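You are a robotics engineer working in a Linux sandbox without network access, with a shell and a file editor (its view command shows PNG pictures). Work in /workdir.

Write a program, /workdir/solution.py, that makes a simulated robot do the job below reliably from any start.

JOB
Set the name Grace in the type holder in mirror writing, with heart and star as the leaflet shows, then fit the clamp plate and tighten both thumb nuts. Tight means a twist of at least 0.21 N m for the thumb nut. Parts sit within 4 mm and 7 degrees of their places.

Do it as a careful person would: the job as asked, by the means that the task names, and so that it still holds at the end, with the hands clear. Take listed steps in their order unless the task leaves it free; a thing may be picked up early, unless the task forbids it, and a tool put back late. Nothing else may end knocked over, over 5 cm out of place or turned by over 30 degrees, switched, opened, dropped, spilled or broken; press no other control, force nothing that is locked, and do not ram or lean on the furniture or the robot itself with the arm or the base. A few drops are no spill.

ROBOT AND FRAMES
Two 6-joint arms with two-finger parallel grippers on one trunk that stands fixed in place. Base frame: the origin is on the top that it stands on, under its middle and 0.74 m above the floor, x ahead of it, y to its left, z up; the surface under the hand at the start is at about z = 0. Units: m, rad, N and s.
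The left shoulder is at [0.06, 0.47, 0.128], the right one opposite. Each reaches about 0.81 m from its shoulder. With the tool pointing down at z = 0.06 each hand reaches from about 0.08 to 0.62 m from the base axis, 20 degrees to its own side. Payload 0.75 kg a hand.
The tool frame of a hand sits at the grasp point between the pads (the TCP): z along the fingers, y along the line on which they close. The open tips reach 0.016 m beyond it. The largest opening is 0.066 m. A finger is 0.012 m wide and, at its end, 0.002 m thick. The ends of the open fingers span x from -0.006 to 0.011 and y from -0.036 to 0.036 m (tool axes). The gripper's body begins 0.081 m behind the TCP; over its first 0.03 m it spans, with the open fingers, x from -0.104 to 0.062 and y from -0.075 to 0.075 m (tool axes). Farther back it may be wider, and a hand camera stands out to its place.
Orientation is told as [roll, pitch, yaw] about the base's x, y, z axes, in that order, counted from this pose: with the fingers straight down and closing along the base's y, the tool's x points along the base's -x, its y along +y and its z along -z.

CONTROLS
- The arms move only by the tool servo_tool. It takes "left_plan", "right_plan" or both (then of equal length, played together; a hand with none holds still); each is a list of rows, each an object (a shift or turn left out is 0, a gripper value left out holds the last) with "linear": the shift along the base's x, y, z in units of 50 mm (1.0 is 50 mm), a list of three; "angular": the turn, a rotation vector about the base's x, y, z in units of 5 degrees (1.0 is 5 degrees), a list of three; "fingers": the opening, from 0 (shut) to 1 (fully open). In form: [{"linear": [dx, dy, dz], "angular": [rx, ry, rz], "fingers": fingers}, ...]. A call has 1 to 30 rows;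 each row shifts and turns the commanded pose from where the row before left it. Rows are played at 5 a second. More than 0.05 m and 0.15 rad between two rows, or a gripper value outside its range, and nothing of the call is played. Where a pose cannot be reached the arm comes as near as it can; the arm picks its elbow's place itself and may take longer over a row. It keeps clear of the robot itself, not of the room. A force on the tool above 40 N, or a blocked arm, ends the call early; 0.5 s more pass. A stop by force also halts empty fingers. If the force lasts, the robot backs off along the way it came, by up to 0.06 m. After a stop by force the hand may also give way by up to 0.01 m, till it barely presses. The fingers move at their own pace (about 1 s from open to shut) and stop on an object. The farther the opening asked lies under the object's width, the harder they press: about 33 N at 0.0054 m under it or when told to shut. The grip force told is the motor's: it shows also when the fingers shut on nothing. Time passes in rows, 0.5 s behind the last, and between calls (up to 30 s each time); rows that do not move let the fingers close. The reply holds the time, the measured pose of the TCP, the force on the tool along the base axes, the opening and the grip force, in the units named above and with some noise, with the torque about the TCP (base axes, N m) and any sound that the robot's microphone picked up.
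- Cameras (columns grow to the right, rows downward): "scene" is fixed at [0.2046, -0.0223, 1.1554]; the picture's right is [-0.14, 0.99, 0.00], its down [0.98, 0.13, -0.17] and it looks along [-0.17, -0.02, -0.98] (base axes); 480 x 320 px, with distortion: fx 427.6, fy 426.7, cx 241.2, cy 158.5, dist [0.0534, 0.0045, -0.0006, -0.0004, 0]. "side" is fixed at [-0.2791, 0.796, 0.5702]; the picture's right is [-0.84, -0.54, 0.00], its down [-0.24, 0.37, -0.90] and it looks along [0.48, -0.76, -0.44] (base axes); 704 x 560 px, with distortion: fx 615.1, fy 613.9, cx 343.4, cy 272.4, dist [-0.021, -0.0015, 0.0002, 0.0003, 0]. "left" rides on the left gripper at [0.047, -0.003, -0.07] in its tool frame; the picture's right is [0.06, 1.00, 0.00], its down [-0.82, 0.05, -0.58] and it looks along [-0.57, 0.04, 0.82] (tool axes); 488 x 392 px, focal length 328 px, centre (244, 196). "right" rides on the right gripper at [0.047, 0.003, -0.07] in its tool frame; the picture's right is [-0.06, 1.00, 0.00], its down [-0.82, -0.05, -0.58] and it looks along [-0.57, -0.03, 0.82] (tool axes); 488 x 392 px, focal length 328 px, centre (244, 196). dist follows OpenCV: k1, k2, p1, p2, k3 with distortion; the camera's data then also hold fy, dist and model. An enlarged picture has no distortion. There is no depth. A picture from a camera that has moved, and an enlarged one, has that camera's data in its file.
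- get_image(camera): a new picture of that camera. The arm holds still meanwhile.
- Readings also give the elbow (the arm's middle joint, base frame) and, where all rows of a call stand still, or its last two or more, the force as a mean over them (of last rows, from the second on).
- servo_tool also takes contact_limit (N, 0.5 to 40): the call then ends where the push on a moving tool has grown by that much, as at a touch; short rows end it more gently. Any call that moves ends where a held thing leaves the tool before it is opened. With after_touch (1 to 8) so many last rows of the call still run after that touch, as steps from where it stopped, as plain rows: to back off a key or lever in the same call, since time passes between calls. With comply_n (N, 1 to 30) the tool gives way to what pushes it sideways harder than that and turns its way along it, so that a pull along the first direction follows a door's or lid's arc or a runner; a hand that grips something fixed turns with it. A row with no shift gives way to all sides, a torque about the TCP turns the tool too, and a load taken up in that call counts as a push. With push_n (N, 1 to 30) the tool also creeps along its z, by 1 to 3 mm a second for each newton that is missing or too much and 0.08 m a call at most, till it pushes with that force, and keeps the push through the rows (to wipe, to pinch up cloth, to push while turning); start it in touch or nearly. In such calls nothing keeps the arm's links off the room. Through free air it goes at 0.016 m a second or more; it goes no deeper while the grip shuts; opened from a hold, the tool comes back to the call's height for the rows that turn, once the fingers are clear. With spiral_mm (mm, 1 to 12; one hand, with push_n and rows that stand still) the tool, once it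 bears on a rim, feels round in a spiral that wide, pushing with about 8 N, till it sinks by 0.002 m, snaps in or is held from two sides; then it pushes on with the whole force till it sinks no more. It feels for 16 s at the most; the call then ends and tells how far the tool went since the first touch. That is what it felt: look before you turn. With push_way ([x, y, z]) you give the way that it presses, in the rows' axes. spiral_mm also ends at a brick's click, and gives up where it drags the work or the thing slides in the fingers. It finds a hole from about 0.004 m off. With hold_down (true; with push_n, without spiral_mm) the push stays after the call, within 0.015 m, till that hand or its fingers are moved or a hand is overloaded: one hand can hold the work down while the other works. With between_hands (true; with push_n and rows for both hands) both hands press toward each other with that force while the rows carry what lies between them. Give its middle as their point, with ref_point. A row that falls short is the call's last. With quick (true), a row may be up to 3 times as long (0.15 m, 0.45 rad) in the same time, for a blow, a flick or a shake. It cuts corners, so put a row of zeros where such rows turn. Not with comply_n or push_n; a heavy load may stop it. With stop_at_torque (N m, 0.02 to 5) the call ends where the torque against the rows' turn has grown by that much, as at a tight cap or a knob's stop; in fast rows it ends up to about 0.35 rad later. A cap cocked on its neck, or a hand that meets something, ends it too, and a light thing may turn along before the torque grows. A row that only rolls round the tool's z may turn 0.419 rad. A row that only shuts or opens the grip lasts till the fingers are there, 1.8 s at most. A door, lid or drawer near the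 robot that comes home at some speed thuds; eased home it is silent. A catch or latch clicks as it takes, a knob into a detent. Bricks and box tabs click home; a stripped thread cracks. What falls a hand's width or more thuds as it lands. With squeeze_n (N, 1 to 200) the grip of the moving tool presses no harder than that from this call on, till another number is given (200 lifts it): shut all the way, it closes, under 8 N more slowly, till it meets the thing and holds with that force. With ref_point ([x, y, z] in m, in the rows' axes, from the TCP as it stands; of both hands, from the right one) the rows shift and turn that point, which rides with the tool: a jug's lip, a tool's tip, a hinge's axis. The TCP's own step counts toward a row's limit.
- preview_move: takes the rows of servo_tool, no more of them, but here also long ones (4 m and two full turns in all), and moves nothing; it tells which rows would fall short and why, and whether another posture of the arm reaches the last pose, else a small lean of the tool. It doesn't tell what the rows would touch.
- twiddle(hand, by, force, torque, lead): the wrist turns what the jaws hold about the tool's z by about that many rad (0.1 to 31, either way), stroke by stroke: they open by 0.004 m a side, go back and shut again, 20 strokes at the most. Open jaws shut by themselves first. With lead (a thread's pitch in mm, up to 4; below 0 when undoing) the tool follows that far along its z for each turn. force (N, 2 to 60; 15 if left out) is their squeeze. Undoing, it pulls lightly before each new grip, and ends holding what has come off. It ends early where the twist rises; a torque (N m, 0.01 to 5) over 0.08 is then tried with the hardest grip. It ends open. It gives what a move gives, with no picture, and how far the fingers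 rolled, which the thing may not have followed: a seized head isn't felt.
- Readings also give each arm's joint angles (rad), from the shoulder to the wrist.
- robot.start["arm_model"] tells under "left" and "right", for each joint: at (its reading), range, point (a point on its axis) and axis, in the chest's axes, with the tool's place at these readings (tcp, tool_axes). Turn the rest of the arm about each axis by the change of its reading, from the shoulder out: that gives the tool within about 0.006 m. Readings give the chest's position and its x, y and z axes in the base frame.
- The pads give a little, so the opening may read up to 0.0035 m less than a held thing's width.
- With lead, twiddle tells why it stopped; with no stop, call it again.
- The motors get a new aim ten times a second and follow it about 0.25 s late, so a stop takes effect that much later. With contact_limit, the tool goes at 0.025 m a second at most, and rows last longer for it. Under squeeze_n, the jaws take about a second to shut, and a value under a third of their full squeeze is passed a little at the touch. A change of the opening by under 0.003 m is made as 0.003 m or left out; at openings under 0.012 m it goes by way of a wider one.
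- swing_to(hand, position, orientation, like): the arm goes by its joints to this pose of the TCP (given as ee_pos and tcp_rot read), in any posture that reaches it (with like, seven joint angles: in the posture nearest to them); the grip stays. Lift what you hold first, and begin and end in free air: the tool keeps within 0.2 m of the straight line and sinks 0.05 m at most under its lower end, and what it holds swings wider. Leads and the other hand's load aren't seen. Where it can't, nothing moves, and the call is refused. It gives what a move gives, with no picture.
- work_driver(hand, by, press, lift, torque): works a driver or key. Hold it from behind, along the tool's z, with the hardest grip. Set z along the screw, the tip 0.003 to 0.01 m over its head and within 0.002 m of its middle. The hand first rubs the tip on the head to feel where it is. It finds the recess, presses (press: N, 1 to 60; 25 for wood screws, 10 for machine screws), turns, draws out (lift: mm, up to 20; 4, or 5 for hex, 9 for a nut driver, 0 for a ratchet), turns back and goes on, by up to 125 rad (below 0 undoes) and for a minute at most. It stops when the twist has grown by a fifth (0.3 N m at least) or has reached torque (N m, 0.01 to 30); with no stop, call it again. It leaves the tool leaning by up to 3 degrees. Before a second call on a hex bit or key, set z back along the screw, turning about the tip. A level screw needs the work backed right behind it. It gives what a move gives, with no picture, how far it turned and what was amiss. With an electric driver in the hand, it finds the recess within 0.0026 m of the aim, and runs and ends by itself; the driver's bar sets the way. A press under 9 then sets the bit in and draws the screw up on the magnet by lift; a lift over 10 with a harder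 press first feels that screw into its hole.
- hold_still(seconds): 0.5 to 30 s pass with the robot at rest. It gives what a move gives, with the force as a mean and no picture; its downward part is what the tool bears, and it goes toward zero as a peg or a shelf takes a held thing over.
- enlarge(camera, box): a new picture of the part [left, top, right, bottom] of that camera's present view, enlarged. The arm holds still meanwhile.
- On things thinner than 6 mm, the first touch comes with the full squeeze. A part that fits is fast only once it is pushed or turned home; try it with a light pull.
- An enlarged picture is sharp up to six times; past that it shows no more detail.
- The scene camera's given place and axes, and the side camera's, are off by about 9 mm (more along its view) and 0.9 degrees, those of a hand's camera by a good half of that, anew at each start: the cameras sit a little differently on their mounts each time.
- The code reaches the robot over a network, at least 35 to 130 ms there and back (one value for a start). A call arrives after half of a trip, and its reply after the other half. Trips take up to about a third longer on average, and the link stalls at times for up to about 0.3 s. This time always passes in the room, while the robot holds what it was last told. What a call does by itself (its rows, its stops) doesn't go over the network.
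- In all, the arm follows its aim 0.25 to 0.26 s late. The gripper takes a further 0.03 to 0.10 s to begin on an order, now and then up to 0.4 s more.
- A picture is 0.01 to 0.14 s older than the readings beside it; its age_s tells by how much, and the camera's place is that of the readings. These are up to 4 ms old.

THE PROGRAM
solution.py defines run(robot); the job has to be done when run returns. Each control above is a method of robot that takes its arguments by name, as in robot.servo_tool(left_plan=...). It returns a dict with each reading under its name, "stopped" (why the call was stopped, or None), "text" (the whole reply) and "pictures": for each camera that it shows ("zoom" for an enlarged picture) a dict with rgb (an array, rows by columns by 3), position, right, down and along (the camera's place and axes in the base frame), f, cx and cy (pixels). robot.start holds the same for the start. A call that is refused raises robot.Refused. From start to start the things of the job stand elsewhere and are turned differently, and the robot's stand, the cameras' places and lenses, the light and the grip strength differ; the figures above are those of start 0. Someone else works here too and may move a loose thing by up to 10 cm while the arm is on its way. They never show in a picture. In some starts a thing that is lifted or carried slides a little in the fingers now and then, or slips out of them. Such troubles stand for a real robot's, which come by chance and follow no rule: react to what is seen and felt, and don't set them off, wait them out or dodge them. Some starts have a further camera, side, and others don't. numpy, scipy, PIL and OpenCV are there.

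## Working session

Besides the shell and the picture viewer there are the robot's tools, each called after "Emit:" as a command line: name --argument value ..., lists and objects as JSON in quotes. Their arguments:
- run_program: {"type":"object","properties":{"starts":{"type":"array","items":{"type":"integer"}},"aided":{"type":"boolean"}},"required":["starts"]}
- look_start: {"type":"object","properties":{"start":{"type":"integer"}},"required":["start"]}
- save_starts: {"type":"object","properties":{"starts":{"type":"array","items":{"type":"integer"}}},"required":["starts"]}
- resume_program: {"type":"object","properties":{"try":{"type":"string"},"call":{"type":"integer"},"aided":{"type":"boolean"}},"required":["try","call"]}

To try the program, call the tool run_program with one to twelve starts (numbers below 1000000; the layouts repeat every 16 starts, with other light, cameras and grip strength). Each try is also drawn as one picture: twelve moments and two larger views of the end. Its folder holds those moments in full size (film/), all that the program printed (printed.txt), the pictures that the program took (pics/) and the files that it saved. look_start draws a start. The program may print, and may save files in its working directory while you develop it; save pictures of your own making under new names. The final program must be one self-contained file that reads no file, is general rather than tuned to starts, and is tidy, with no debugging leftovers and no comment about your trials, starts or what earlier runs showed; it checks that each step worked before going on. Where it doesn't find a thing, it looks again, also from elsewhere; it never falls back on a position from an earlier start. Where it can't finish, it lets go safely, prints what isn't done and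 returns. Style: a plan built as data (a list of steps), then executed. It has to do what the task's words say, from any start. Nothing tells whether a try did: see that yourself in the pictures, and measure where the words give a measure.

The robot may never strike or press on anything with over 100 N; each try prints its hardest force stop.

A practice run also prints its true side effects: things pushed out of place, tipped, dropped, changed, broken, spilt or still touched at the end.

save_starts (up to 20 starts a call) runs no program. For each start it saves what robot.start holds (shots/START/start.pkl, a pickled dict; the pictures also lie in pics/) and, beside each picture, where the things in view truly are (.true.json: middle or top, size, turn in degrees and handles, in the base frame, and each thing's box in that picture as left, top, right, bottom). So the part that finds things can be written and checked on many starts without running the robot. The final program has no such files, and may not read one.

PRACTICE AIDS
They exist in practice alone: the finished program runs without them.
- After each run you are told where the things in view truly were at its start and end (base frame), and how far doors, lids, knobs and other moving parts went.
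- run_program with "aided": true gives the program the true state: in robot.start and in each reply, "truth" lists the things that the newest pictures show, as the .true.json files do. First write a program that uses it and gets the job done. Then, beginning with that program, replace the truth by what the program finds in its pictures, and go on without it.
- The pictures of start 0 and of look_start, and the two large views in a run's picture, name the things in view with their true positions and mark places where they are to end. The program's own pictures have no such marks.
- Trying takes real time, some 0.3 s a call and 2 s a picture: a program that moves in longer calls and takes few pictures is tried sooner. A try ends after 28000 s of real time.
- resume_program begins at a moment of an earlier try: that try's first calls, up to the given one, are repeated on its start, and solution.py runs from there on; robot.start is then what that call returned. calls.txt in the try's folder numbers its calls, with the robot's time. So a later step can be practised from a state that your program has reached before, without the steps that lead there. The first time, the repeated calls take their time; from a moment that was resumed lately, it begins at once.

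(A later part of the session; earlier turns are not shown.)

```bash
cd /workdir && cat src/60_arm.py src/70_survey.py
```

```text
# ------------------------------------------------------------------ the arms

DOWN = frame(np.diag([-1.0, 1.0, -1.0]))
JOINTS = [0, 1, 3, 4, 5, 6]
# How far friction holds each joint behind its command, and how much that grows with the hand's radius.
FRICTION_LAG, LAG_GROWTH = np.array([(2.5, 7.5, 5.5, 2, 3.5, 1.8), (0, 27, 0, 0, 0, 0)]) * 1e-3
SMALLEST_TURN, MOST_SAG = 1.5e-3, 0.08
LOCAL_ERROR = spread(1, 0.3)
FULL_OPENING = 66 * MM
FAST, SLOW = 28 * MM, 6 * MM
NEAREST, REACH = 0.158, 0.56


class Trouble(Exception):
    """A step did not work as meant."""


class Arm:
    """An arm with its gripper and camera. Poses given to it are true ones, as far as the map knows them.
    `command` is the pose that the robot was last told, `sag` how far the joints come to rest short of it."""

    def __init__(self, robot, world, side):
        self.robot, self.world, self.side = robot, world, side
        model, chest = robot.start["arm_model"][side], np.array(robot.start["chest position"])
        self.zero = np.array(model["at"])[JOINTS]
        self.pivots, self.axes = np.array(model["point"])[JOINTS] + chest, unit(np.array(model["axis"])[JOINTS])
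        self.rest = frame(squared(model["tool_axes"]), model["tcp"] + chest)
        self.shoulder = self.pivots[1] * (1, 1, 0)
        offsets, reach = np.diag((np.array([2, 1.5, 1.5, 3, 2.5, 2.5]) * DEG) ** 2), self.chain(self.zero)[1][:3]
        world.enter((side, "joints"), np.linalg.inv(np.linalg.inv(offsets) + reach.T @ reach / (5 * MM) ** 2))
        world.enter((side, "tool"), spread(3, 0.3))
        world.enter((side, "local"), LOCAL_ERROR)
        self.note(robot.start)
        self.command = level(self.reading[:3, 3], yaw_of(self.reading @ DOWN)) @ DOWN
        self.aim, self.sag = self.angles, self.solve(self.command, self.angles, true=False) - self.angles
        self.told_mount = invert(self.reading) @ View(robot.start["pictures"][side]).told
        self.mount = self.told_mount
        self.load, self.hold, self.adrift = None, np.eye(4), False

    def chain(self, angles):
        """The tool's pose at these joint angles, and its Jacobian."""
        turns = Rotation.from_rotvec(self.axes * (angles - self.zero)[:, None]).as_matrix()
        pose, axes, pivots = np.eye(4), [], []
        for turn, axis, pivot in zip(turns, self.axes, self.pivots):
            axes.append(pose[:3, :3] @ axis)
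            pivots.append(apply(pose, pivot))
            pose = pose @ frame(turn, pivot - turn @ pivot)
        pose = pose @ self.rest
        return pose, np.c_[np.cross(axes, pose[:3, 3] - pivots), axes].T

    def lever(self, pose, jacobian):
        return {"joints": jacobian, "tool": np.kron(np.eye(2), pose[:3, :3]), "local": np.eye(6)}

    def solve(self, pose, angles, true=True):
        """The joint readings, near the given ones, at which the tool has this true (or read) pose."""
        for _ in range(30):
            reading, jacobian = self.chain(angles)
            miss = gap(moved(reading, true * self.world.error_of(self.side, self.lever(reading, jacobian))), pose)
            step = np.linalg.solve(jacobian.T @ jacobian + 1e-6 * np.eye(6), jacobian.T @ miss)
            angles = angles + step * 0.3 / max(0.3, abs(step).max())
            if abs(step).max() < 1e-4:
                break
        return angles

    def note(self, reply):
        turn = Rotation.from_euler("xyz", reply[self.side + "_tcp_rot"]).as_matrix()
        self.reading = frame(turn, reply[self.side + "_ee_pos"]) @ DOWN
        self.angles = self.solve(self.reading, np.array(reply[self.side + "_joint angles"])[JOINTS], true=False)
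        self.opening = reply[self.side + "_gripper_width"]
        self.force = np.linalg.norm(reply[self.side + "_ft_force"])
        self.torque = -self.reading[:3, 2] @ reply[self.side + "_ft_torque"]

    @property
    def pose(self):
        return moved(self.reading, self.world.error_of(self.side, self.lever(*self.chain(self.angles))))

    @property
    def wrist(self):
        """The point of the wrist's axis that lies beside the tool's origin, in the tool's frame."""
        return shift(*-self.world.errors[self.world.slots[self.side, "tool"]][:2])

    def doubt(self, name, pose):
        """How far off a thing would seem to be, as a standard deviation, with the tool at this pose."""
        reading, jacobian = self.chain(self.solve(pose, self.angles))
        sight = Sight(None, self.side, reading, self.lever(reading, jacobian), self.mount)
        return math.sqrt(np.diag(self.world.expect(name, sight)[1])[:3].max())

    def polar(self, pose):
        """Radius, bearing and height about the shoulder's axis, and the tool's turn relative to that bearing."""
        x, y, z = pose[:3, 3] - self.shoulder
        bearing = math.atan2(y, x)
        return np.r_[math.hypot(x, y), bearing, z, untwist(spin(Z, -bearing) @ pose @ DOWN)[3:]]

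    def from_polar(self, polar):
        return level(self.shoulder, polar[1]) @ twist(np.r_[polar[0], 0, polar[2:]]) @ DOWN

    def path(self, poses, pace):
        """The pose for each row of a move through these poses, sweeping round the shoulder."""
        path = [self.pose]
        for pose in poses:
            start, end = self.polar(path[-1]), self.polar(pose)
            turn = np.linalg.norm(end[3:] - start[3:] + Z * (end[1] - start[1]))
            count = max(1, math.ceil(np.linalg.norm(gap(path[-1], pose)[:3]) / pace), math.ceil(turn / 0.12))
            path += [self.from_polar(polar) for polar in np.linspace(start, end, count + 1)[1:]]
        return path[1:]

    def reaches(self, *poses):
        """Whether the arm can go through these poses with something to spare."""
        if not NEAREST < self.polar(poses[-1] @ shift(z=-0.1))[0] < REACH:
            return False
        angles, readings = self.angles, []
        for pose in self.path(poses, 80 * MM):
            angles = self.solve(pose, angles)
            readings.append(self.chain(angles + self.sag)[0])
        readings = [self.command] + readings[::-math.ceil(len(readings) / 30)][::-1]
        rows = [row_of(gap(*pair)) for pair in zip(readings, readings[1:])]
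        try:
            return "every row is in reach" in self.robot.preview_move(**{self.side + "_plan": rows})["text"]
        except self.robot.Refused:
            return False

    def move(self, *poses, pace=FAST, opening=None, touching=False):
        """Go through the poses. Each joint is led by its lag, given time to arrive and then left slack.
        Raises Trouble if the robot ends the move early."""
        if self.adrift:
            self.settle()
        before, self.aim, commands, heading = self.reading, self.angles, [], np.zeros(6)
        for pose in self.path(poses, pace):
            last, self.aim = self.aim, self.solve(pose, self.aim)
            change = np.clip((self.aim - last) / SMALLEST_TURN, -1, 1)
            heading = np.where(change * heading > 0, np.clip(heading + change, -1, 1), change)
            commands.append(self.aim + (FRICTION_LAG + LAG_GROWTH * self.polar(pose)[0]) * heading)
        stopped = self.play(self.rows(commands + [commands[-1]] * (2 if pace > SLOW else 1) + [self.aim], opening))
        way, miss = gap(before, self.reading), gap(self.chain(self.aim)[0], self.reading)
        kept = math.exp(-np.linalg.norm(way[:3]) / 0.4 - np.linalg.norm(way[3:]) / 3 - 0.05 * touching)
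        self.world.fade((self.side, "local"), kept, LOCAL_ERROR)
        if stopped:
            raise Trouble(f"the {self.side} arm was stopped: {stopped}")
        if not touching:
            astray = np.linalg.norm(miss[:3]) > 5 * MM or np.linalg.norm(miss[3:]) > DEG
            self.sag = np.clip(self.sag + (self.aim - self.angles) * (1 if astray else 0.5), -MOST_SAG, MOST_SAG)

    def settle(self):
        """Tell the robot outright the pose that it is in, so that its command is known again."""
        command = self.chain(self.angles + self.sag)[0]
        turn = Rotation.from_matrix((command @ DOWN)[:3, :3]).as_euler("xyz")
        with suppress(self.robot.Refused):
            self.note(self.robot.swing_to(hand=self.side, position=command[:3, 3].tolist(), orientation=turn.tolist(),
                                          like=np.insert(self.angles, 2, 0).tolist()))
            self.command, self.adrift = command, False

    def roll(self, angle, **options):
        """Turn the wrist alone, about the tool's z."""
        halves = [self.aim + np.eye(6)[5] * angle * part for part in (0.5, 1)]
        self.aim = halves[1]
        if self.play(self.rows(halves, turn=0.44 if "quick" in options else 0.148), **options):
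            self.aim = np.r_[halves[1][:5], self.angles[5]]

    def grip(self, opening):
        self.play([row_of(np.zeros(6), opening)])

    def rows(self, commands, opening=None, turn=0.148):
        """The rows that take the joints through these angles."""
        rows = []
        for angles in commands:
            step = gap(self.command, self.chain(angles + self.sag)[0])
            parts = math.ceil(max(np.linalg.norm(step[:3]) / 0.048, np.linalg.norm(step[3:]) / turn, 1))
            rows += [row_of(step / parts, opening)] * parts
            self.command = moved(self.command, step)
        return rows

    def play(self, rows, **options):
        """Gives the reason if the robot ends the rows early. It then goes on from where the arm is."""
        for first in range(0, len(rows), 30):
            reply = self.robot.servo_tool(**{self.side + "_plan": rows[first:first + 30]}, **options)
            self.note(reply)
            if reply["stopped"] or "out of reach" in reply["text"]:
                self.aim, self.command, self.adrift = self.angles, self.chain(self.angles + self.sag / 2)[0], True
            if reply["stopped"]:
                return reply["stopped"]
        return None

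    def look(self):
        view = View(self.robot.get_image(camera=self.side)["pictures"][self.side])
        self.reading = view.told @ invert(self.told_mount)
        self.angles = self.solve(self.reading, self.angles, true=False)
        for body in finger_bodies(self.opening):
            view.blank(apply(invert(self.mount), body))
        return Sight(view, self.side, self.reading, self.lever(*self.chain(self.angles)), self.mount)

    def calibrate(self):
        """Find how the camera sits on the hand from the outline of the fingers. Tells whether that worked."""
        view, fingers = View(self.robot.get_image(camera=self.side)["pictures"][self.side]), finger_shape(self.opening)
        told = invert(self.told_mount)
        found = max((fit(fingers, view, told, spread(6, 0.35), reach=7 * MM, start=shift(x * MM, y * MM) @ told)
                     for x in (-6, 0, 6) for y in (-6, 0, 6)), key=lambda found: found.count)
        self.mount = invert(found.pose)
        return found.share > 0.8


def row_of(step, opening=None):
    row = {"linear": (step[:3] / 0.05).tolist(), "angular": (step[3:] / (5 * DEG)).tolist()}
    return row if opening is None else {**row, "fingers": min(1.0, opening / FULL_OPENING)}


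# ------------------------------------------------------------------ finding things on the table

CHART, CHART_SIZE = shift(0.2, 0, 24 * MM), (280, 420)
COARSE, FINE = 3 * MM, 0.75 * MM

# How things look from above: each area has its colour, its outline and the outline of what is left out of it.
SKETCHES = {
    "holder": [("red", oblong(70 * MM, 14 * MM) + (195 * MM, 0), None),
               ("teal", oblong(250 * MM, 68 * MM), oblong(*HOLDER_SIZE))],
    "plate": [("blue", oblong(*PLATE_SIZE), oblong(*PLATE_WINDOW)),
              ("not blue", oblong(120 * MM, 12 * MM), None),
              ("not blue", oblong(250 * MM, 62 * MM), oblong(*PLATE_SIZE))],
    "nut": [("black", ring(12 * MM), None), ("ground", ring(25 * MM), ring(18 * MM)),
            ("not black", ring(22 * MM), ring(17 * MM))],
    "type": [("not ground", ring(9 * MM), None), ("ground", ring(31 * MM), ring(23 * MM))],
    "fallen type": [("brass", ring(9 * MM), None), ("not brass", ring(19 * MM), ring(15 * MM))],
    "fallen nut": [("black", ring(6 * MM), None), ("not black", ring(21 * MM), ring(16 * MM))],
}


def enlargements(robot, camera, whole, pose):
    """Enlarged pictures that together show what the whole view, from this pose, holds of the working area."""
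    size = np.array(whole.clear.shape[::-1])
    count = math.ceil(np.clip(pose[2, 3] / whole.focal / FINE, 3, 5))
    x, y = np.meshgrid(*(np.linspace(-0.47, 0.47, 24) * cells * COARSE for cells in CHART_SIZE))
    pixels = whole.project(apply(invert(pose) @ CHART, np.dstack([x, y, 0 * x]).reshape(-1, 3)))
    for tile in np.unique(pixels[whole.shows(pixels)] * count // size, axis=0):
        corners = np.clip(np.array([tile, tile + 1]) * size / count + [[-2], [2]], 0, size)
        yield View(robot.enlarge(camera=camera, box=corners.round().astype(int).ravel().tolist())["pictures"]["zoom"])


def paint(size, grain, outer, inner=None):
    """A square mask of the area between two outlines."""
    mask = np.zeros((size, size), np.uint8)
    for outline, value in ((outer, 255), (inner, 0)):
        if outline is not None:
            cv2.fillPoly(mask, [np.round((outline / grain + (size - 1) / 2) * 16).astype(np.int32)], value, shift=4)
    return mask.astype(np.float32) / 255


def face_of(name):
    """A type's top as a small picture: the bright glyph on its dark ground, with a grey margin."""
    outline, *holes = TYPES[name].loops
    ground, glyph = (paint(192, FINE / 6, shape) for shape in (oblong(TYPES[name].width - MM, TYPE_BODY - MM), outline))
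    face = 0.45 * (1 - ground) + glyph - sum(paint(192, FINE / 6, hole) for hole in holes)
    return cv2.GaussianBlur(cv2.resize(face, (32, 32), interpolation=cv2.INTER_AREA), (0, 0), 0.7)


class Chart:
    """Pictures taken from one camera pose, laid flat on the table, with a map for each kind of colour."""

    def __init__(self, views, camera):
        self.eye, size = camera[:3, 3], tuple(round(cells * COARSE / FINE) for cells in CHART_SIZE)
        self.image = np.zeros((*size[::-1], 3), np.float32)
        for view in views:
            image, clear = view.flatten(invert(camera) @ CHART, size, FINE)
            self.image[clear] = image[clear]
        logs = np.log(cv2.resize(self.image, CHART_SIZE, interpolation=cv2.INTER_AREA) + 8)
        colours = np.dstack([logs[..., 0] - logs[..., 1], logs[..., 2] - logs[..., 1], logs.mean(2)])
        self.places = self.place_of(np.dstack(np.meshgrid(*map(np.arange, CHART_SIZE))))
        shown = colours[..., 2] > math.log(9)
        middle = colours[shown & (self.places[..., 0] < 0.35)]
        red, blue, light = np.moveaxis(colours - np.median(middle[middle[:, 2] >= np.median(middle[:, 2])], axis=0), 2, 0)
        kinds = {"table": (abs(red) < 0.06) & (blue > -0.08) & (blue < 0.045) & (light > -0.75),
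                 "wood": (red > 0.09) & (red < 0.3) & (blue < -0.08) & (blue > -0.36) & (light > -0.9),
                 "red": (red > 0.45) & (blue > -0.15), "teal": (red < -0.16) & (blue < -0.9 * red),
                 "blue": (blue - red > 0.3) & (blue > 0.2) & (blue > -0.9 * red),
                 "brass": (red > 0) & (blue < -0.55)}
        kinds["black"] = (light < -0.85) & (blue > -0.03) & ~kinds["teal"] & ~kinds["blue"]
        kinds["ground"] = kinds["table"] | kinds["wood"]
        kinds.update({"not " + kind: ~mask for kind, mask in kinds.items()})
        self.kinds = {kind: (mask & shown).astype(np.float32) for kind, mask in kinds.items()}

    @staticmethod
    def place_of(cells):
        flat = (np.asarray(cells) - (np.array(CHART_SIZE) - 1) / 2) * COARSE
        return apply(CHART, np.insert(flat, 2, 0, axis=-1))

    def share(self, kind, outer, inner, yaw=0.0):
        """For each cell, how much of this area round it has this kind of colour."""
        turned = [None if outline is None else outline @ spin(Z, -yaw)[:2, :2] for outline in (outer, inner)]
        mask = paint(2 * math.ceil(abs(turned[0]).max() / COARSE) + 1, COARSE, *turned)
        return cv2.filter2D(self.kinds[kind], -1, mask / mask.sum(), borderType=cv2.BORDER_CONSTANT)

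    def matches(self, sketch, yaws, least, most):
        """Cell and yaw of the best matches with a sketch."""
        scores = np.array([np.prod([self.share(*area, yaw) for area in SKETCHES[sketch]], axis=0) for yaw in yaws])
        best = scores.max(0)
        for _ in range(most):
            _, score, _, (column, row) = cv2.minMaxLoc(best)
            if score < least:
                return
            cv2.circle(best, (column, row), 8, 0, -1)
            yield np.array([column, row]), yaws[scores[:, row, column].argmax()]

    def stand(self, cell, yaw, floor, height):
        """The pose of a thing whose top, at this height over its floor, shows in this cell."""
        ray = self.place_of(cell) - self.eye
        return level(self.eye + ray * (floor + height - self.eye[2]) / ray[2] - height * Z, yaw)

    def floor_at(self, cell):
        column, row = np.round(cell).astype(int)
        return CASE_FLOOR * (self.share("wood", ring(28 * MM), ring(18 * MM))[row, column] > 0.4)

    def holders(self):
        return [self.stand(*match, HOLDER_LEVEL, -10 * MM) for match in self.matches("holder", np.arange(180) * 2 * DEG, 0.2, 1)]

    def plates(self):
        return [self.stand(*match, 8 * MM, PLATE_HEIGHT) for match in self.matches("plate", np.arange(90) * 2 * DEG, 0.35, 1)]

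    def patches(self, sketch, least, most):
        """The places of small things that match a sketch."""
        return [self.stand(cell, 90 * DEG, self.floor_at(cell), 13 * MM) for cell, _ in self.matches(sketch, [0.0], least, most)]

    def types(self):
        """The pose of each type, told from the others by its glyph."""
        faces, bright, readings = {name: face_of(name) for name in TYPES}, self.image[..., :2].sum(2), []
        for cell, _ in self.matches("type", [0.0], 0.35, 24):
            tries = []
            for yaw in np.arange(72) * 5 * DEG:
                turn = spin(Z, yaw)[:2, :2]
                corner = (cell + 0.5) * COARSE / FINE - 0.5 - turn @ (31.5, 31.5)
                patch = cv2.warpAffine(bright, np.c_[turn, corner], (64, 64), flags=cv2.WARP_INVERSE_MAP | cv2.INTER_LINEAR)
                for name, face in faces.items():
                    _, score, _, at = cv2.minMaxLoc(cv2.matchTemplate(patch, face, cv2.TM_CCOEFF_NORMED))
                    tries.append((score, name, yaw, cell + turn @ np.subtract(at, 16) * FINE / COARSE))
            readings.append(max(tries, key=lambda entry: entry[0]))
        self.readings = readings
        return {name: self.stand(cell, yaw, self.floor_at(cell), TYPE_HEIGHT)
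                for score, name, yaw, cell in sorted(readings, key=lambda entry: entry[0]) if score > 0.7}

    def free_spot(self, shoulders, enough):
        """A place on the bare table that these arms reach well, with enough room if possible, and that room."""
        bare = cv2.medianBlur(self.kinds["table"].astype(np.uint8), 3)
        room = cv2.distanceTransform(bare, cv2.DIST_L2, 5) * COARSE
        from_trunk = np.linalg.norm(self.places[..., :2], axis=2) - 0.1
        stretch = np.max([np.linalg.norm(self.places - shoulder, axis=2) for shoulder in shoulders], axis=0)
        strain = 0.1 * abs(stretch - 0.36) + np.maximum(stretch - (REACH - 40 * MM), 0)
        merit = np.minimum(np.minimum(room, from_trunk), enough) - strain - (self.places[..., 0] < 0.1)
        row, column = np.unravel_index(merit.argmax(), merit.shape)
        return self.stand((column, row), -90 * DEG, 0, 0), room[row, column]
```

```bash
cd /workdir && sed -n 1,330p src/80_job.py
```

```text
# ------------------------------------------------------------------ handling things

ROW = ["star", "E", "C", "A", "R", "G", "heart"]
STUDS = {"far nut": -STUD_OFFSET, "near nut": STUD_OFFSET}
SHAPES = {**TYPES, "holder": HOLDER, "plate": PLATE, "stud": STUD, **dict.fromkeys(STUDS, NUT)}
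HALF_TURN = spin(Z, math.pi)
QUARTERS = [np.eye(4), HALF_TURN, spin(Z, 90 * DEG), spin(Z, -90 * DEG)]
TRAVEL_LEVEL, FIRM_TOUCH = 58 * MM, 13

# How a thing is taken: its width and height, the fingers' opening, the height of their tips, the place of its middle
# along the tool's x, and the turns about its own z at which it is the same to the fingers.
Grip = namedtuple("Grip", "width height opening tips ahead turns")
GRIPS = {
    **dict.fromkeys(TYPES, Grip(TYPE_BODY, TYPE_HEIGHT, 40 * MM, 11.5 * MM, MM, QUARTERS)),
    **dict.fromkeys(STUDS, Grip(2 * NUT_RADIUS, NUT_HEIGHT, 44 * MM, 3 * MM, 0.5 * MM,
                                [spin(Z, k * 20 * DEG) for k in range(18)])),
    "plate": Grip(PLATE_SIZE[1], PLATE_HEIGHT, 54 * MM, 0.5 * MM, 2 * MM, QUARTERS[:2]),
}

# The shape and the grip for each way in which a thing may lie after a fall.
ACROSS = QUARTERS[:2] + [shift(4.5 * MM) @ turn for turn in QUARTERS[2:]]
FALLEN = {
    **{name: {
        f"{name} on its side": (fallen_type(shape, 0, 90 * DEG), Grip(TYPE_HEIGHT, shape.width, 36 * MM, 7 * MM, MM, ACROSS)),
        f"{name} on its end": (fallen_type(shape, 90 * DEG, 100 * DEG), Grip(TYPE_HEIGHT, 25 * MM, 36 * MM, 9 * MM, MM, ACROSS)),
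        f"{name} on its head": (fallen_type(shape, 90 * DEG, math.pi), Grip(TYPE_FOOT, TYPE_HEIGHT, 38 * MM, 9 * MM, MM, QUARTERS)),
    } for name, shape in TYPES.items()},
    **{name: {
        f"{name} on its rim": (fallen_nut(90 * DEG), GRIPS[name]._replace(height=2 * NUT_RADIUS, tips=8 * MM, turns=QUARTERS[:2])),
        f"{name} on its head": (fallen_nut(math.pi), GRIPS[name]._replace(tips=4 * MM)),
    } for name in STUDS},
}
SHAPES.update({way: shape for ways in FALLEN.values() for way, (shape, _) in ways.items()})
GRIPS.update({way: grip for ways in FALLEN.values() for way, (_, grip) in ways.items()})
# To stand a thing up, the hand takes it leaning by the first angle and turns it by the second.
LEAN, TIP = -42 * DEG, 82 * DEG

# Where the table is looked at from: a camera, and the bearing of the arms, counted toward the middle.
OUTLOOKS = [("scene", -45), ("scene", -80), ("right", 20), ("right", 60), ("right", 100), ("left", 50), ("left", 90)]


def grasp_of(name, lean=0.0):
    """The tool's pose in the frame of a thing that it takes, leaning about the line on which the fingers close."""
    grip = GRIPS[name]
    middle = shift(z=(grip.tips + grip.height) / 2)
    upright = DOWN @ shift(x=-grip.ahead, z=-FINGER_TIP - grip.tips)
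    return shift(13 * MM * lean, 0, 4 * MM * abs(lean)) @ middle @ spin(Y, lean) @ invert(middle) @ upright


def within(miss, xyz, rpy):
    return (abs(miss) <= np.sqrt(np.diag(spread(xyz, rpy)))).all()


class Hands:
    """Finds, takes, carries and puts down things. `known` are those whose place on the map is believed,
    `unsure` those of them that may have fallen over, `placed` those that are in the holder."""

    def __init__(self, robot):
        self.robot, self.world = robot, Map()
        self.arms = self.left, self.right = [Arm(robot, self.world, side) for side in ("left", "right")]
        self.world.enter(("scene", "mount"), spread(12, 0.9))
        self.known, self.unsure, self.placed, self.room = set(), set(), [], 0.0

    # -------------------------------------------------------------- seeing

    def survey(self, *names):
        """Look over the table, from one place after another, till these things are known."""
        for camera, bearing in OUTLOOKS:
            if self.known.issuperset(names):
                return
            for arm in self.arms:
                self.park(arm, bearing * DEG, 0.2)
            if camera == "scene":
                view = View(self.robot.get_image(camera=camera)["pictures"][camera])
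                sight = Sight(view, camera, view.told, {"mount": np.eye(6)}, np.eye(4))
            else:
                arm = getattr(self, camera)
                if not arm.load:
                    arm.grip(FULL_OPENING)
                sight = arm.look()
            pose = self.world.camera(sight)
            self.take_in(Chart(enlargements(self.robot, camera, sight.view, pose), pose), sight)
        if not self.known.issuperset(names):
            raise Trouble("cannot find " + ", ".join(sorted(set(names) - self.known)))

    def take_in(self, chart, sight):
        """Enter in the map what the chart shows of the things that are not known."""
        poses = self.world.poses

        def new_nuts(*sketch):
            return [nut for nut in chart.patches(*sketch)
                    if all(math.dist(nut[:3, 3], poses[name][:3, 3]) > 22 * MM for name in self.known & set(STUDS))]

        found = {**chart.types(), **dict(zip(["holder"], chart.holders())), **dict(zip(["plate"], chart.plates())),
                 **dict(zip([name for name in STUDS if name not in self.known], new_nuts("nut", 0.52, 2)))}
        for name in sorted(FALLEN.keys() & poses.keys() - self.known):
            if name not in found and sight.sensor == "scene":
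                patches = chart.patches("fallen type", 0.72, 2) if name in TYPES else new_nuts("fallen nut", 0.72, 5)
                found.update(zip([name], sorted(patches, key=lambda patch: math.dist(patch[:3, 3], poses[name][:3, 3]))))
                self.unsure.add(name)
            elif name in STUDS:
                self.unsure.add(name)
        if sight.sensor == "scene":
            found["spot"], self.room = chart.free_spot([arm.shoulder for arm in self.arms], 55 * MM)
            found["yard"], _ = chart.free_spot([self.left.shoulder], 150 * MM)
            self.known -= {"spot", "yard"}
        for name in sorted(set(found) - self.known):
            doubt = spread((0, 0, 5), (14, 3, 0)) if name == "plate" else spread((0, 0, 0.3), (0.1, 0.1, 0))
            if name in FALLEN and name in poses:
                doubt = spread((0, 0, 2), (3, 3, 0))
            self.world.sighted(name, sight, found[name], doubt)
            self.known.add(name)

    def screens(self, arm, sight, name):
        """The things that may hide part of the named one."""
        eye = invert(self.world.camera(sight))
        others = {other: eye @ self.world.poses[other] for other in ["holder"] + self.placed}
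        if arm.load:
            others[arm.load] = invert(arm.mount) @ arm.hold
        return [(SHAPES[other], pose) for other, pose in others.items() if other != name]

    def see(self, arm, sight, name):
        """Find the thing in this picture and enter that in the map. Tells whether it was there."""
        guess, doubt, _ = self.world.expect(name, sight)
        screens = self.screens(arm, sight, name)
        found = locate(SHAPES[name], sight.view, guess, doubt, screens)
        if found.share < 0.55 or found.count < 20:
            return False
        if name in TYPES and name not in self.placed:
            if any(fit(other, sight.view, guess, doubt, screens, start=found.pose).share > found.share + 0.04
                   for other in TYPES.values()):
                return False
        self.world.learn(name, sight, found)
        return True

    def see_load(self, arm, sight):
        """Find how the load sits between the fingers. Tells whether it is there."""
        guess, axes, best = invert(arm.mount) @ arm.hold, np.kron(np.eye(2), arm.hold[:3, :3]), None
        for slack in (0.4, 2.5):
            doubt = axes.T @ spread(np.multiply((1, 0.5, 1), slack), (1, 2 * slack + 1, slack + 1)) @ axes
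            found = locate(SHAPES[arm.load], sight.view, guess, doubt, self.screens(arm, sight, arm.load))
            best = found if best is None or found.share > best.share + 0.1 else best
            if best.share > 0.8:
                break
        if best.share > 0.55:
            arm.hold = arm.mount @ best.pose
        return best.share > 0.55

    def watch(self, arm, marks):
        """Take a picture and find the load and the marks in it. At least one of the marks has to show."""
        sight = arm.look()
        if arm.load and not self.see_load(arm, sight):
            raise Trouble(f"{arm.load} is not seen in the hand")
        for slack in (0, 3):
            self.world.loosen((arm.side, "local"), spread(slack, slack / 6))
            if any([self.see(arm, sight, name) for name in marks]) or not marks:
                return
        if marks[0] not in self.placed:
            self.known.discard(marks[0])
        raise Trouble(f"{marks[0]} is not where it was")

    # -------------------------------------------------------------- moving

    def route(self, arm, pose):
        """The way to a pose of the tool: up, inward, round the shoulder, outward and down."""
        hanging = abs(arm.hold[2, 3]) + 0.1 * SHAPES[arm.load].radius if arm.load else FINGER_TIP
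        start, end = (arm.polar(shift(z=max(0, TRAVEL_LEVEL + hanging - at[2, 3])) @ at) for at in (arm.pose, pose))
        trunk = arm.polar(np.eye(4))[1]
        crossing = (start[1] - trunk) * (end[1] - trunk) < 0
        between = []
        if crossing or abs(end[1] - start[1]) > 25 * DEG:
            radius = np.clip(min(start[0], end[0]), 0.2, 0.27 if crossing else REACH)
            between = [np.r_[radius, at[1], max(start[2], end[2]), at[3:]] for at in (start, end)]
        return [arm.from_polar(polar) for polar in (start, *between, end)] + [pose]

    def travel(self, arm, pose, opening=None):
        arm.move(*self.route(arm, pose), opening=opening)

    def park(self, arm, bearing=50 * DEG, height=0.12):
        """Draw the hand in to its shoulder, at a bearing that is counted toward the middle."""
        inward = -np.sign(arm.shoulder[1])
        pose = arm.from_polar(np.array([0.21, inward * bearing, height, 0, 0, 0]))
        if math.dist(pose[:3, 3], arm.pose[:3, 3]) > 20 * MM:
            self.travel(arm, pose)

    def go(self, arm, anchor, goal, marks, **options):
        """Move the load, or the empty tool, to a pose in the anchor's frame, and look. Gives the miss."""
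        arm.move(self.world.poses[anchor] @ goal @ invert(arm.hold), **{"pace": SLOW, **options})
        self.watch(arm, marks)
        return gap(goal, invert(self.world.poses[anchor]) @ arm.pose @ arm.hold)

    def steer(self, arm, anchor, goal, marks, xyz, rpy):
        """Go there and correct, till the miss is within so many millimetres and degrees or hardly more."""
        sag = arm.sag
        for tries in range(7):
            miss = self.go(arm, anchor, goal, marks)
            if within(miss / (1 + 0.25 * tries), xyz, rpy):
                return
            if np.linalg.norm(miss[:3]) > 2.5 * MM and (arm.force > FIRM_TOUCH or tries > 3):
                break
        arm.sag = sag
        raise Trouble(f"the {arm.side} hand does not come to rest over {anchor}")

    def reaches(self, arm, pose):
        return arm.reaches(*self.route(arm, pose))

    # -------------------------------------------------------------- taking and putting down

    def crowding(self, name, grasp):
        """How many points of the open fingers would meet other things."""
        poses = self.world.poses
        fingers = apply(poses[name] @ grasp, finger_shape(GRIPS[name].opening + 3 * MM).points)
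        return sum(SHAPES[other].hides(poses[other], fingers, poses[name][:3, 3] + Z).sum()
                   for other in self.known & SHAPES.keys() - {name})

    def choose(self, arm, name, turns, leans):
        """The grasp that is in reach, leaves the fingers room and is easiest on the wrist; None without any."""
        pose = self.world.poses[name]
        least = min(self.crowding(name, turn @ grasp_of(name)) for turn in GRIPS[name].turns)
        easy = -np.sign(arm.shoulder[1]) * 45 * DEG * (arm.polar(pose)[0] > 0.24)
        for lean in leans:
            grasps = [turn @ grasp_of(name, lean * DEG) for turn in turns]
            grasps = [grasp for grasp in grasps if self.crowding(name, grasp) <= least + 3]
            for grasp in sorted(grasps, key=lambda grasp: abs(arm.polar(pose @ grasp)[5] - easy))[:9]:
                if self.reaches(arm, pose @ grasp):
                    return grasp
        return None

    def approach(self, arm, name, grasp):
        """Bring the open fingers round a thing, with the tool at `grasp` in its frame."""
        world, grip = self.world, GRIPS[name]
        clear = grip.height - grip.tips + 5 * MM
        looks = [(20 * MM, 110 * MM)] * (arm.doubt(name, world.poses[name] @ grasp) > 8 * MM) + [(0, 45 * MM)]
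        for back, height in looks:
            self.travel(arm, world.poses[name] @ grasp @ shift(back, 0, -clear - height), grip.opening)
            self.watch(arm, [name])
        self.steer(arm, name, grasp @ shift(z=-clear), [name], (2, 2, 3), 2)
        if name == "plate":
            for opening in (grip.opening, grip.width + 3 * MM):
                arm.grip(opening)
                self.go(arm, name, grasp @ shift(z=0.5 * MM), [name], touching=True)
        else:
            self.steer(arm, name, grasp, [name], 1.2, 1.5)

    def close_on(self, arm, name):
        """Shut the fingers. Tells whether they stopped at the thing; if not, they open again."""
        arm.grip(0)
        held = GRIPS[name].width / 2 < arm.opening < GRIPS[name].width + 1.5 * MM
        if not held:
            arm.grip(GRIPS[name].opening)
        return held

    def pick(self, arm, name, turns, leans=(0,)):
        """Take a thing in one of these ways. Tells whether any of them was in reach."""
        grasp = self.choose(arm, name, turns, leans)
        if grasp is None:
            return False
        self.approach(arm, name, grasp)
        hold = invert(arm.pose) @ self.world.poses[name]
        if not self.close_on(arm, name):
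            raise Trouble(f"the fingers did not close on {name}")
        arm.load, arm.hold = name, shift(y=invert(grasp)[1, 3] - hold[1, 3]) @ hold
        arm.move(shift(z=10 * MM) @ arm.pose, pace=SLOW)
        self.watch(arm, [])
        return True

    def release(self, arm, pose, doubt):
        """Let go of the load, which is then expected at this pose, and lift the hand."""
        name = arm.load
        arm.grip(GRIPS[name].width + 11 * MM)
        arm.load, arm.hold = None, np.eye(4)
        self.world.put(name, pose, doubt)
        arm.move(shift(z=30 * MM) @ arm.pose, pace=2 * SLOW)

    def put_down(self, arm, place="spot", ways=None):
        """Set the load on a free place, in the first of these ways that is in reach, and draw the hand back."""
        name = arm.load
        if self.room < SHAPES[name].radius + 5 * MM:
            raise Trouble(f"there is no room to put {name} down")
        goals = [self.world.poses[place] @ way for way in ways or GRIPS[name].turns]
        goal = next((goal for goal in goals if self.reaches(arm, goal @ invert(arm.hold))), goals[0])
        self.travel(arm, shift(z=12 * MM) @ goal @ invert(arm.hold))
        self.see_load(arm, arm.look())
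        for depth in np.array([3, 7, 11]) * MM:
            arm.move(shift(z=-depth) @ goal @ invert(arm.hold), pace=SLOW, touching=True)
            x, y, z = gap(goal, arm.pose @ arm.hold)[:3]
            if z > 2.5 * MM - depth:
                break
        self.release(arm, shift(x, y) @ goal, spread((3, 3, 0.2), (0.1, 0.1, 3)))
        self.park(arm)

    def inspect(self, arm, name):
        """See from two sides how a thing lies. Enters that in the map and gives its name."""
        world, sights = self.world, []
        radius, bearing, height = arm.polar(world.poses[name])[:3]
        for yaw in (-55 * DEG, 55 * DEG):
            above = arm.from_polar(np.array([radius, bearing, height + 75 * MM, 0, 0, yaw]))
            self.travel(arm, above @ shift(25 * MM), FULL_OPENING)
            sights.append(arm.look())

        def trial(way, turn):
            pose, share = world.poses[name] @ turn, 0.0
            for sight, doubt in zip(sights, (world.expect(name, sights[0])[1] + spread((5, 5, 0), (0, 0, 18)), spread(2.5, 3))):
                camera = world.camera(sight)
                found = locate(SHAPES[way], sight.view, invert(camera) @ pose, doubt, self.screens(arm, sight, name))
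                pose, share = camera @ found.pose, share + found.share / 2
            return share, way, pose

        share, way, pose = max((trial(way, turn) for way in (name, *FALLEN[name]) for turn in QUARTERS), key=lambda each: each[0])
        self.known.discard(name)
        if share < 0.55:
            raise Trouble(f"it is not clear how {name} lies")
        world.put(way, pose, spread((3, 3, 1.5), 2))
        return way

    def stand_up(self, name):
        """If a thing has fallen over, take it one stage nearer to standing: the right hand brings it to the free spot,
        the left one carries it to the yard, where the hand has room to lean, and tips it there toward its foot."""
        arm = self.left if self.left.polar(self.world.poses[name])[0] < REACH - 10 * MM else self.right
        way = self.inspect(arm, name)
        self.unsure.discard(name)
        if way == name:
            self.known.add(name)
        elif not self.pick(arm, way, GRIPS[way].turns, (0, 20, -20)):
            raise Trouble(f"{way} is out of reach")
        elif arm is self.right:
            self.put_down(arm)
        else:
```

```bash
cd /workdir && sed -n 330,610p src/80_job.py
```

```text
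        else:
            yaws = [spin(Z, yaw * DEG) for yaw in (90, 45, 135, 0, 180)]
            self.put_down(arm, "yard", yaws)
            tips = GRIPS[way].tips
            if self.pick(arm, way, [shift(3.5 * MM, 0, tips + MM) @ spin(Y, LEAN) @ shift(z=-tips)]):
                self.put_down(arm, "yard", [yaw @ tipped(SHAPES[way].points, TIP) for yaw in yaws])
        self.park(arm)

    def fetch(self, name):
        """Get a thing into the right hand, held as it is to be fitted. What that hand cannot take so
        goes to the free spot first."""
        turns = GRIPS[name].turns
        fitting = [HALF_TURN] if name in TYPES else turns, (0, -20, 20) if name == "plate" else (0,)
        if self.right.load == name:
            return
        for arm in self.arms:
            if arm.load:
                self.put_down(arm)
        self.survey(name, "holder", "spot")
        for _ in range(5):
            if name in self.unsure:
                self.stand_up(name)
                self.survey(name)
        if name in self.unsure:
            raise Trouble(f"{name} does not stand up")
        self.park(self.left)
        if self.pick(self.right, name, *fitting):
            return
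        self.park(self.right)
        for leans in ((0,), (20, -20)):
            for arm in self.arms:
                if self.pick(arm, name, turns, leans):
                    self.put_down(arm)
                    if self.pick(self.right, name, *fitting):
                        return
                    self.known.discard("spot")
                    raise Trouble(f"{name} is out of reach where it was put")
        self.known.discard(name)
        raise Trouble(f"{name} is out of reach")

    def recover(self):
        """After trouble: lift the hands and find out what they still hold. What is held awry is put down."""
        for arm in self.arms:
            name = arm.load
            if name and arm.opening < GRIPS[name].width / 2:
                arm.load, arm.hold = None, np.eye(4)
            if not arm.load:
                arm.grip(max(arm.opening, 40 * MM))
            arm.move(shift(z=np.clip(0.09 - arm.pose[2, 3], 0, 30 * MM)) @ arm.pose, pace=2 * SLOW)
            if arm.load and not self.see_load(arm, arm.look()):
                self.put_down(arm)
            if not arm.load:
                self.known.discard(name)


# ------------------------------------------------------------------ the job

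# Where a part is aimed at one try after another, in parts of its play.
NUDGES = [(0, 0), (0, 0), (1, 0), (-1, 0), (0, -1), (0, 1), (0, 0), (1, -1), (-1, 1), (-1, -1), (1, 1), (0, 0)]

# The fingertips' height over the holder while they turn a nut, one stroke, and the part of it by which the hand
# is already turned when it sets a nut on its stud, so that the camera has the row in view.
TURNING_LEVEL, STROKE, ASKEW = 10.5 * MM, 160 * DEG, 90 * DEG
THREAD_START, PITCH = 11.7 * MM, MM
SNUG, TIGHT = 0.1, 0.31


class Job(Hands):
    def prepare(self, _):
        for bearing in (-45, -70, -20):
            for arm in self.arms:
                self.park(arm, bearing * DEG, 0.2)
            if all([arm.calibrate() for arm in self.arms]):
                return
        raise Trouble("the hand cameras do not show the fingers")

    def in_holder(self, name):
        return invert(self.world.poses["holder"]) @ self.world.poses[name]

    def facing(self, goal):
        """The goal for the load, turned so that the camera is on the side of the handle."""
        arm = self.right
        return max((goal @ turn for turn in GRIPS[arm.load].turns), key=lambda pose: (pose @ invert(arm.hold))[0, 0])

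    def hover(self, goal, marks):
        """Carry the load to a pose over the holder, and look."""
        self.survey("holder")
        self.travel(self.right, self.world.poses["holder"] @ goal @ invert(self.right.hold))
        self.watch(self.right, marks)

    def sinks(self, aim, marks, depth):
        """Lower the load by `depth` from a pose. Tells whether it went about half of that way or more."""
        miss = self.go(self.right, "holder", shift(z=-depth) @ aim, marks, pace=SLOW / 2, touching=True)
        return miss[2] < 0.58 * depth

    def enter(self, entry, marks, play, depths):
        """Lower the load from the pose at which it meets its rim or stud to one depth after another."""
        arm = self.right
        for nudge in NUDGES:
            aim = shift(*np.multiply(nudge, play) * MM) @ entry
            self.steer(arm, "holder", shift(z=2 * MM) @ aim, marks, (*np.maximum(play, 0.6), 1.2), (1.5, 1.5, 0.8))
            if all(self.sinks(aim, marks, depth * MM) for depth in depths):
                return
        raise Trouble(f"{arm.load} does not go in")

    def check(self, name, goal, marks, xyz, rpy):
        """See that a part that was let go of sits where it should."""
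        self.watch(self.right, marks)
        self.watch(self.right, [name])
        if not within(gap(goal, self.in_holder(name)), xyz, rpy):
            raise Trouble(f"{name} does not sit right")
        self.placed.append(name)

    def set_type(self, name):
        """Lower a type into the slot and slide it up to the one before it."""
        arm, end = self.right, -SLOT_SIZE[0] / 2
        if self.placed:
            end = self.in_holder(self.placed[-1])[0, 3] + TYPES[self.placed[-1]].width / 2
        goal, marks = shift(end + TYPES[name].width / 2, 0, -SLOT_DEPTH), ["holder"] + self.placed[-2:]
        spare, play = {ROW[0]: (6 * MM, 2), ROW[-1]: (0.6 * MM, 0.5)}.get(name, (3 * MM, 1.2))
        entry = shift(spare, 0, SLOT_DEPTH) @ goal
        self.fetch(name)
        self.hover(shift(7 * MM, 0, 26 * MM) @ entry, marks)
        self.steer(arm, "holder", shift(6 * MM, 0, 21 * MM) @ entry, marks, (2, 3, 4), 2)
        self.steer(arm, "holder", shift(4 * MM, 0, 7 * MM) @ entry, marks, 2, 2)
        self.enter(entry, marks, (play, 0.4), (4.7, 9))
        miss = self.go(arm, "holder", shift(-3 * MM, 1.5 * MM) @ goal, marks, pace=SLOW / 3, touching=True)
        pose = self.world.poses["holder"] @ shift(miss[0] - 3 * MM, miss[1] + 1.5 * MM) @ goal
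        self.release(arm, pose, spread((0.7, 0.7, 1), 1.5))
        self.check(name, goal, marks, (2.5, 2, 3.5), 5)

    def measure_holder(self, _):
        """See the empty holder from the side, and from its handle as the hand will come to it."""
        self.survey("holder")
        self.measure_row(None)
        self.hover(shift(-40 * MM, 0, 75 * MM) @ HALF_TURN @ DOWN, ["holder"])

    def measure_row(self, _):
        """See from the side how the types stand between the slot's ends and the studs."""
        self.world.loosen("holder", spread((1.5, 0, 0.5), 0))
        for x in (-15 * MM, 15 * MM):
            self.hover(shift(x, 0, 120 * MM) @ spin(Z, 90 * DEG) @ DOWN, self.placed + ["holder"])

    def fit_plate(self, name):
        """Lower the plate over both studs and the types."""
        arm, marks = self.right, ROW[:5]
        self.fetch(name)
        goal = self.facing(np.eye(4))
        self.hover(shift(z=35 * MM) @ goal, marks)
        self.steer(arm, "holder", shift(z=STUD_HEIGHT + 6 * MM) @ goal, marks, 2, 1)
        self.enter(shift(z=STUD_HEIGHT) @ goal, marks, (0.7, 0.6), (3.4,))
        for y in np.array([1.5, 1, 0, 2, -1]) * MM:
            if self.go(arm, "holder", shift(0, y, 7 * MM) @ goal, marks, pace=SLOW / 2, touching=True)[2] < 3 * MM:
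                break
        else:
            raise Trouble("the plate does not go over the types")
        self.go(arm, "holder", shift(0, MM, MM) @ goal, marks, pace=SLOW / 2, touching=True)
        self.release(arm, self.world.poses["holder"] @ goal, spread((0.7, 0.7, 1.5), 0.7))
        self.check(name, goal, marks, (2.5, 2.5, 3.8), 2.5)

    def start_nut(self, name, marks):
        """Find the stud, set the nut on it and give it a first stroke."""
        arm, world = self.right, self.world
        self.fetch(name)
        askew = spin(Z, -ASKEW) @ self.facing(np.eye(4))
        aside = shift(STUDS[name], 12 * MM, STUD_HEIGHT + 20 * MM) @ askew
        self.hover(shift(z=10 * MM) @ aside, marks)
        world.put_on("holder", "stud", shift(STUDS[name]), spread((1.2, 0.8, 0.3), 0.1))
        self.steer(arm, "holder", aside, marks + ["stud"], 2, 2)
        entry = shift(*self.in_holder("stud")[:2, 3], STUD_HEIGHT) @ askew
        self.steer(arm, "holder", shift(z=7 * MM) @ entry, marks, 2, 2)
        self.enter(entry, marks, (0.6, 0.6), (3.4, 7.3))
        arm.load, arm.hold = None, np.eye(4)
        world.put_on("holder", name, shift(z=THREAD_START - STUD_HEIGHT) @ entry, spread((0.5, 0.5, 1), 1))
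        self.placed.append(name)
        self.stroke(name, marks, SNUG, ASKEW)

    def stroke(self, name, marks, torque, begun=0.0):
        """Turn the gripped nut, briskly while it runs free and in small steps once it bears, then open the fingers
        and turn them back. Tells whether the nut is down and has taken the torque."""
        arm, bears = self.right, False
        start = arm.aim[5] - begun
        arm.roll(8 * DEG)
        felt = [0.0] * 7 + [arm.torque]
        while arm.aim[5] < start + STROKE - DEG and not bears:
            if max(felt[-2:]) < SNUG:
                arm.roll(start + STROKE - arm.aim[5], stop_at_torque=SNUG)
                felt += [0.0, SNUG]
            else:
                arm.roll(np.clip((torque - arm.torque) / 0.02, 2, 8) * DEG)
                felt.append(arm.torque)
                bears = np.mean(felt[-3:]) >= torque or np.mean(felt[-8:]) >= 0.83 * torque
        cocked = bears and self.in_holder(name)[2, 3] > PLATE_HEIGHT + 3 * MM
        if cocked:
            arm.roll(start - arm.aim[5] - 40 * DEG)
        turn = arm.aim[5] - start - begun
        self.world.poses[name] = self.world.poses[name] @ spin(Z, -turn) @ shift(z=-PITCH * turn / (2 * math.pi))
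        self.world.loosen(name, spread(0.25, (0.2, 0.2, 5)))
        arm.grip(GRIPS[name].width + 11 * MM)
        sight = arm.look()
        for mark in marks:
            self.see(arm, sight, mark)
        arm.roll(start - arm.aim[5], quick=True)
        return bears and not cocked

    def turn_nut(self, name, torque):
        """Screw a nut down till it takes this torque."""
        arm, marks = self.right, (ROW[:2] if STUDS[name] < 0 else ROW[:-3:-1]) + ["plate"]
        grasp = shift(z=TURNING_LEVEL + FINGER_TIP) @ HALF_TURN @ DOWN
        if name not in self.placed:
            self.start_nut(name, marks)
        else:
            self.hover(shift(STUDS[name] + 40 * MM, 0, 40 * MM) @ grasp, marks)
            self.steer(arm, "holder", shift(STUDS[name], 0, 22 * MM) @ grasp, marks, (2, 2, 3), 2)
        for _ in range(24):
            axis = shift(*self.in_holder(name)[:2, 3]) @ grasp @ invert(arm.wrist)
            self.steer(arm, "holder", axis, marks + [name], (1.2, 1.2, 1.8), (1.2, 1.2, 5))
            if not self.close_on(arm, name):
                self.placed.remove(name)
                self.known.discard(name)
                raise Trouble(f"{name} is not on its stud")
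            if self.stroke(name, marks, torque):
                arm.move(shift(z=30 * MM) @ arm.pose, pace=2 * SLOW)
                return
        raise Trouble(f"{name} does not get tight")

    def screw_on(self, name):
        self.turn_nut(name, SNUG)

    def tighten(self, name):
        self.turn_nut(name, TIGHT)

    def leave(self, _):
        """Put down whatever is held and draw the hands back."""
        for arm in self.arms:
            if arm.load:
                self.put_down(arm)
            self.park(arm, height=0.2)


TRIES = 7
PLAN = [
    ("find the hand cameras' places", Job.prepare, None),
    ("measure the holder", Job.measure_holder, None),
    *((f"set the type {name}", Job.set_type, name) for name in ROW[:-1]),
    ("measure the gap that is left", Job.measure_row, None),
    (f"set the type {ROW[-1]}", Job.set_type, ROW[-1]),
    ("measure the row", Job.measure_row, None),
    ("fit the clamp plate", Job.fit_plate, "plate"),
    *((f"screw on the {name}", Job.screw_on, name) for name in STUDS),
    *((f"tighten the {name}", Job.tighten, name) for name in STUDS),
]


def attempt(job, words, action, name):
    """Do one step, and try again after trouble. Tells whether it was done."""
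    for tries in range(TRIES):
        try:
            if tries:
                job.recover()
            action(job, name)
            return True
        except (Trouble, job.robot.Refused) as trouble:
            print(f"{words}: {trouble}")
    return False


def run(robot):
    job, steps = Job(robot), list(PLAN)
    while steps and attempt(job, *steps[0]):
        steps.pop(0)
    if not attempt(job, "clear the hands", Job.leave, None):
        steps.append(("clear the hands",))
    print("Not done: " + "; ".join(step[0] for step in steps) if steps else "Done.")
```

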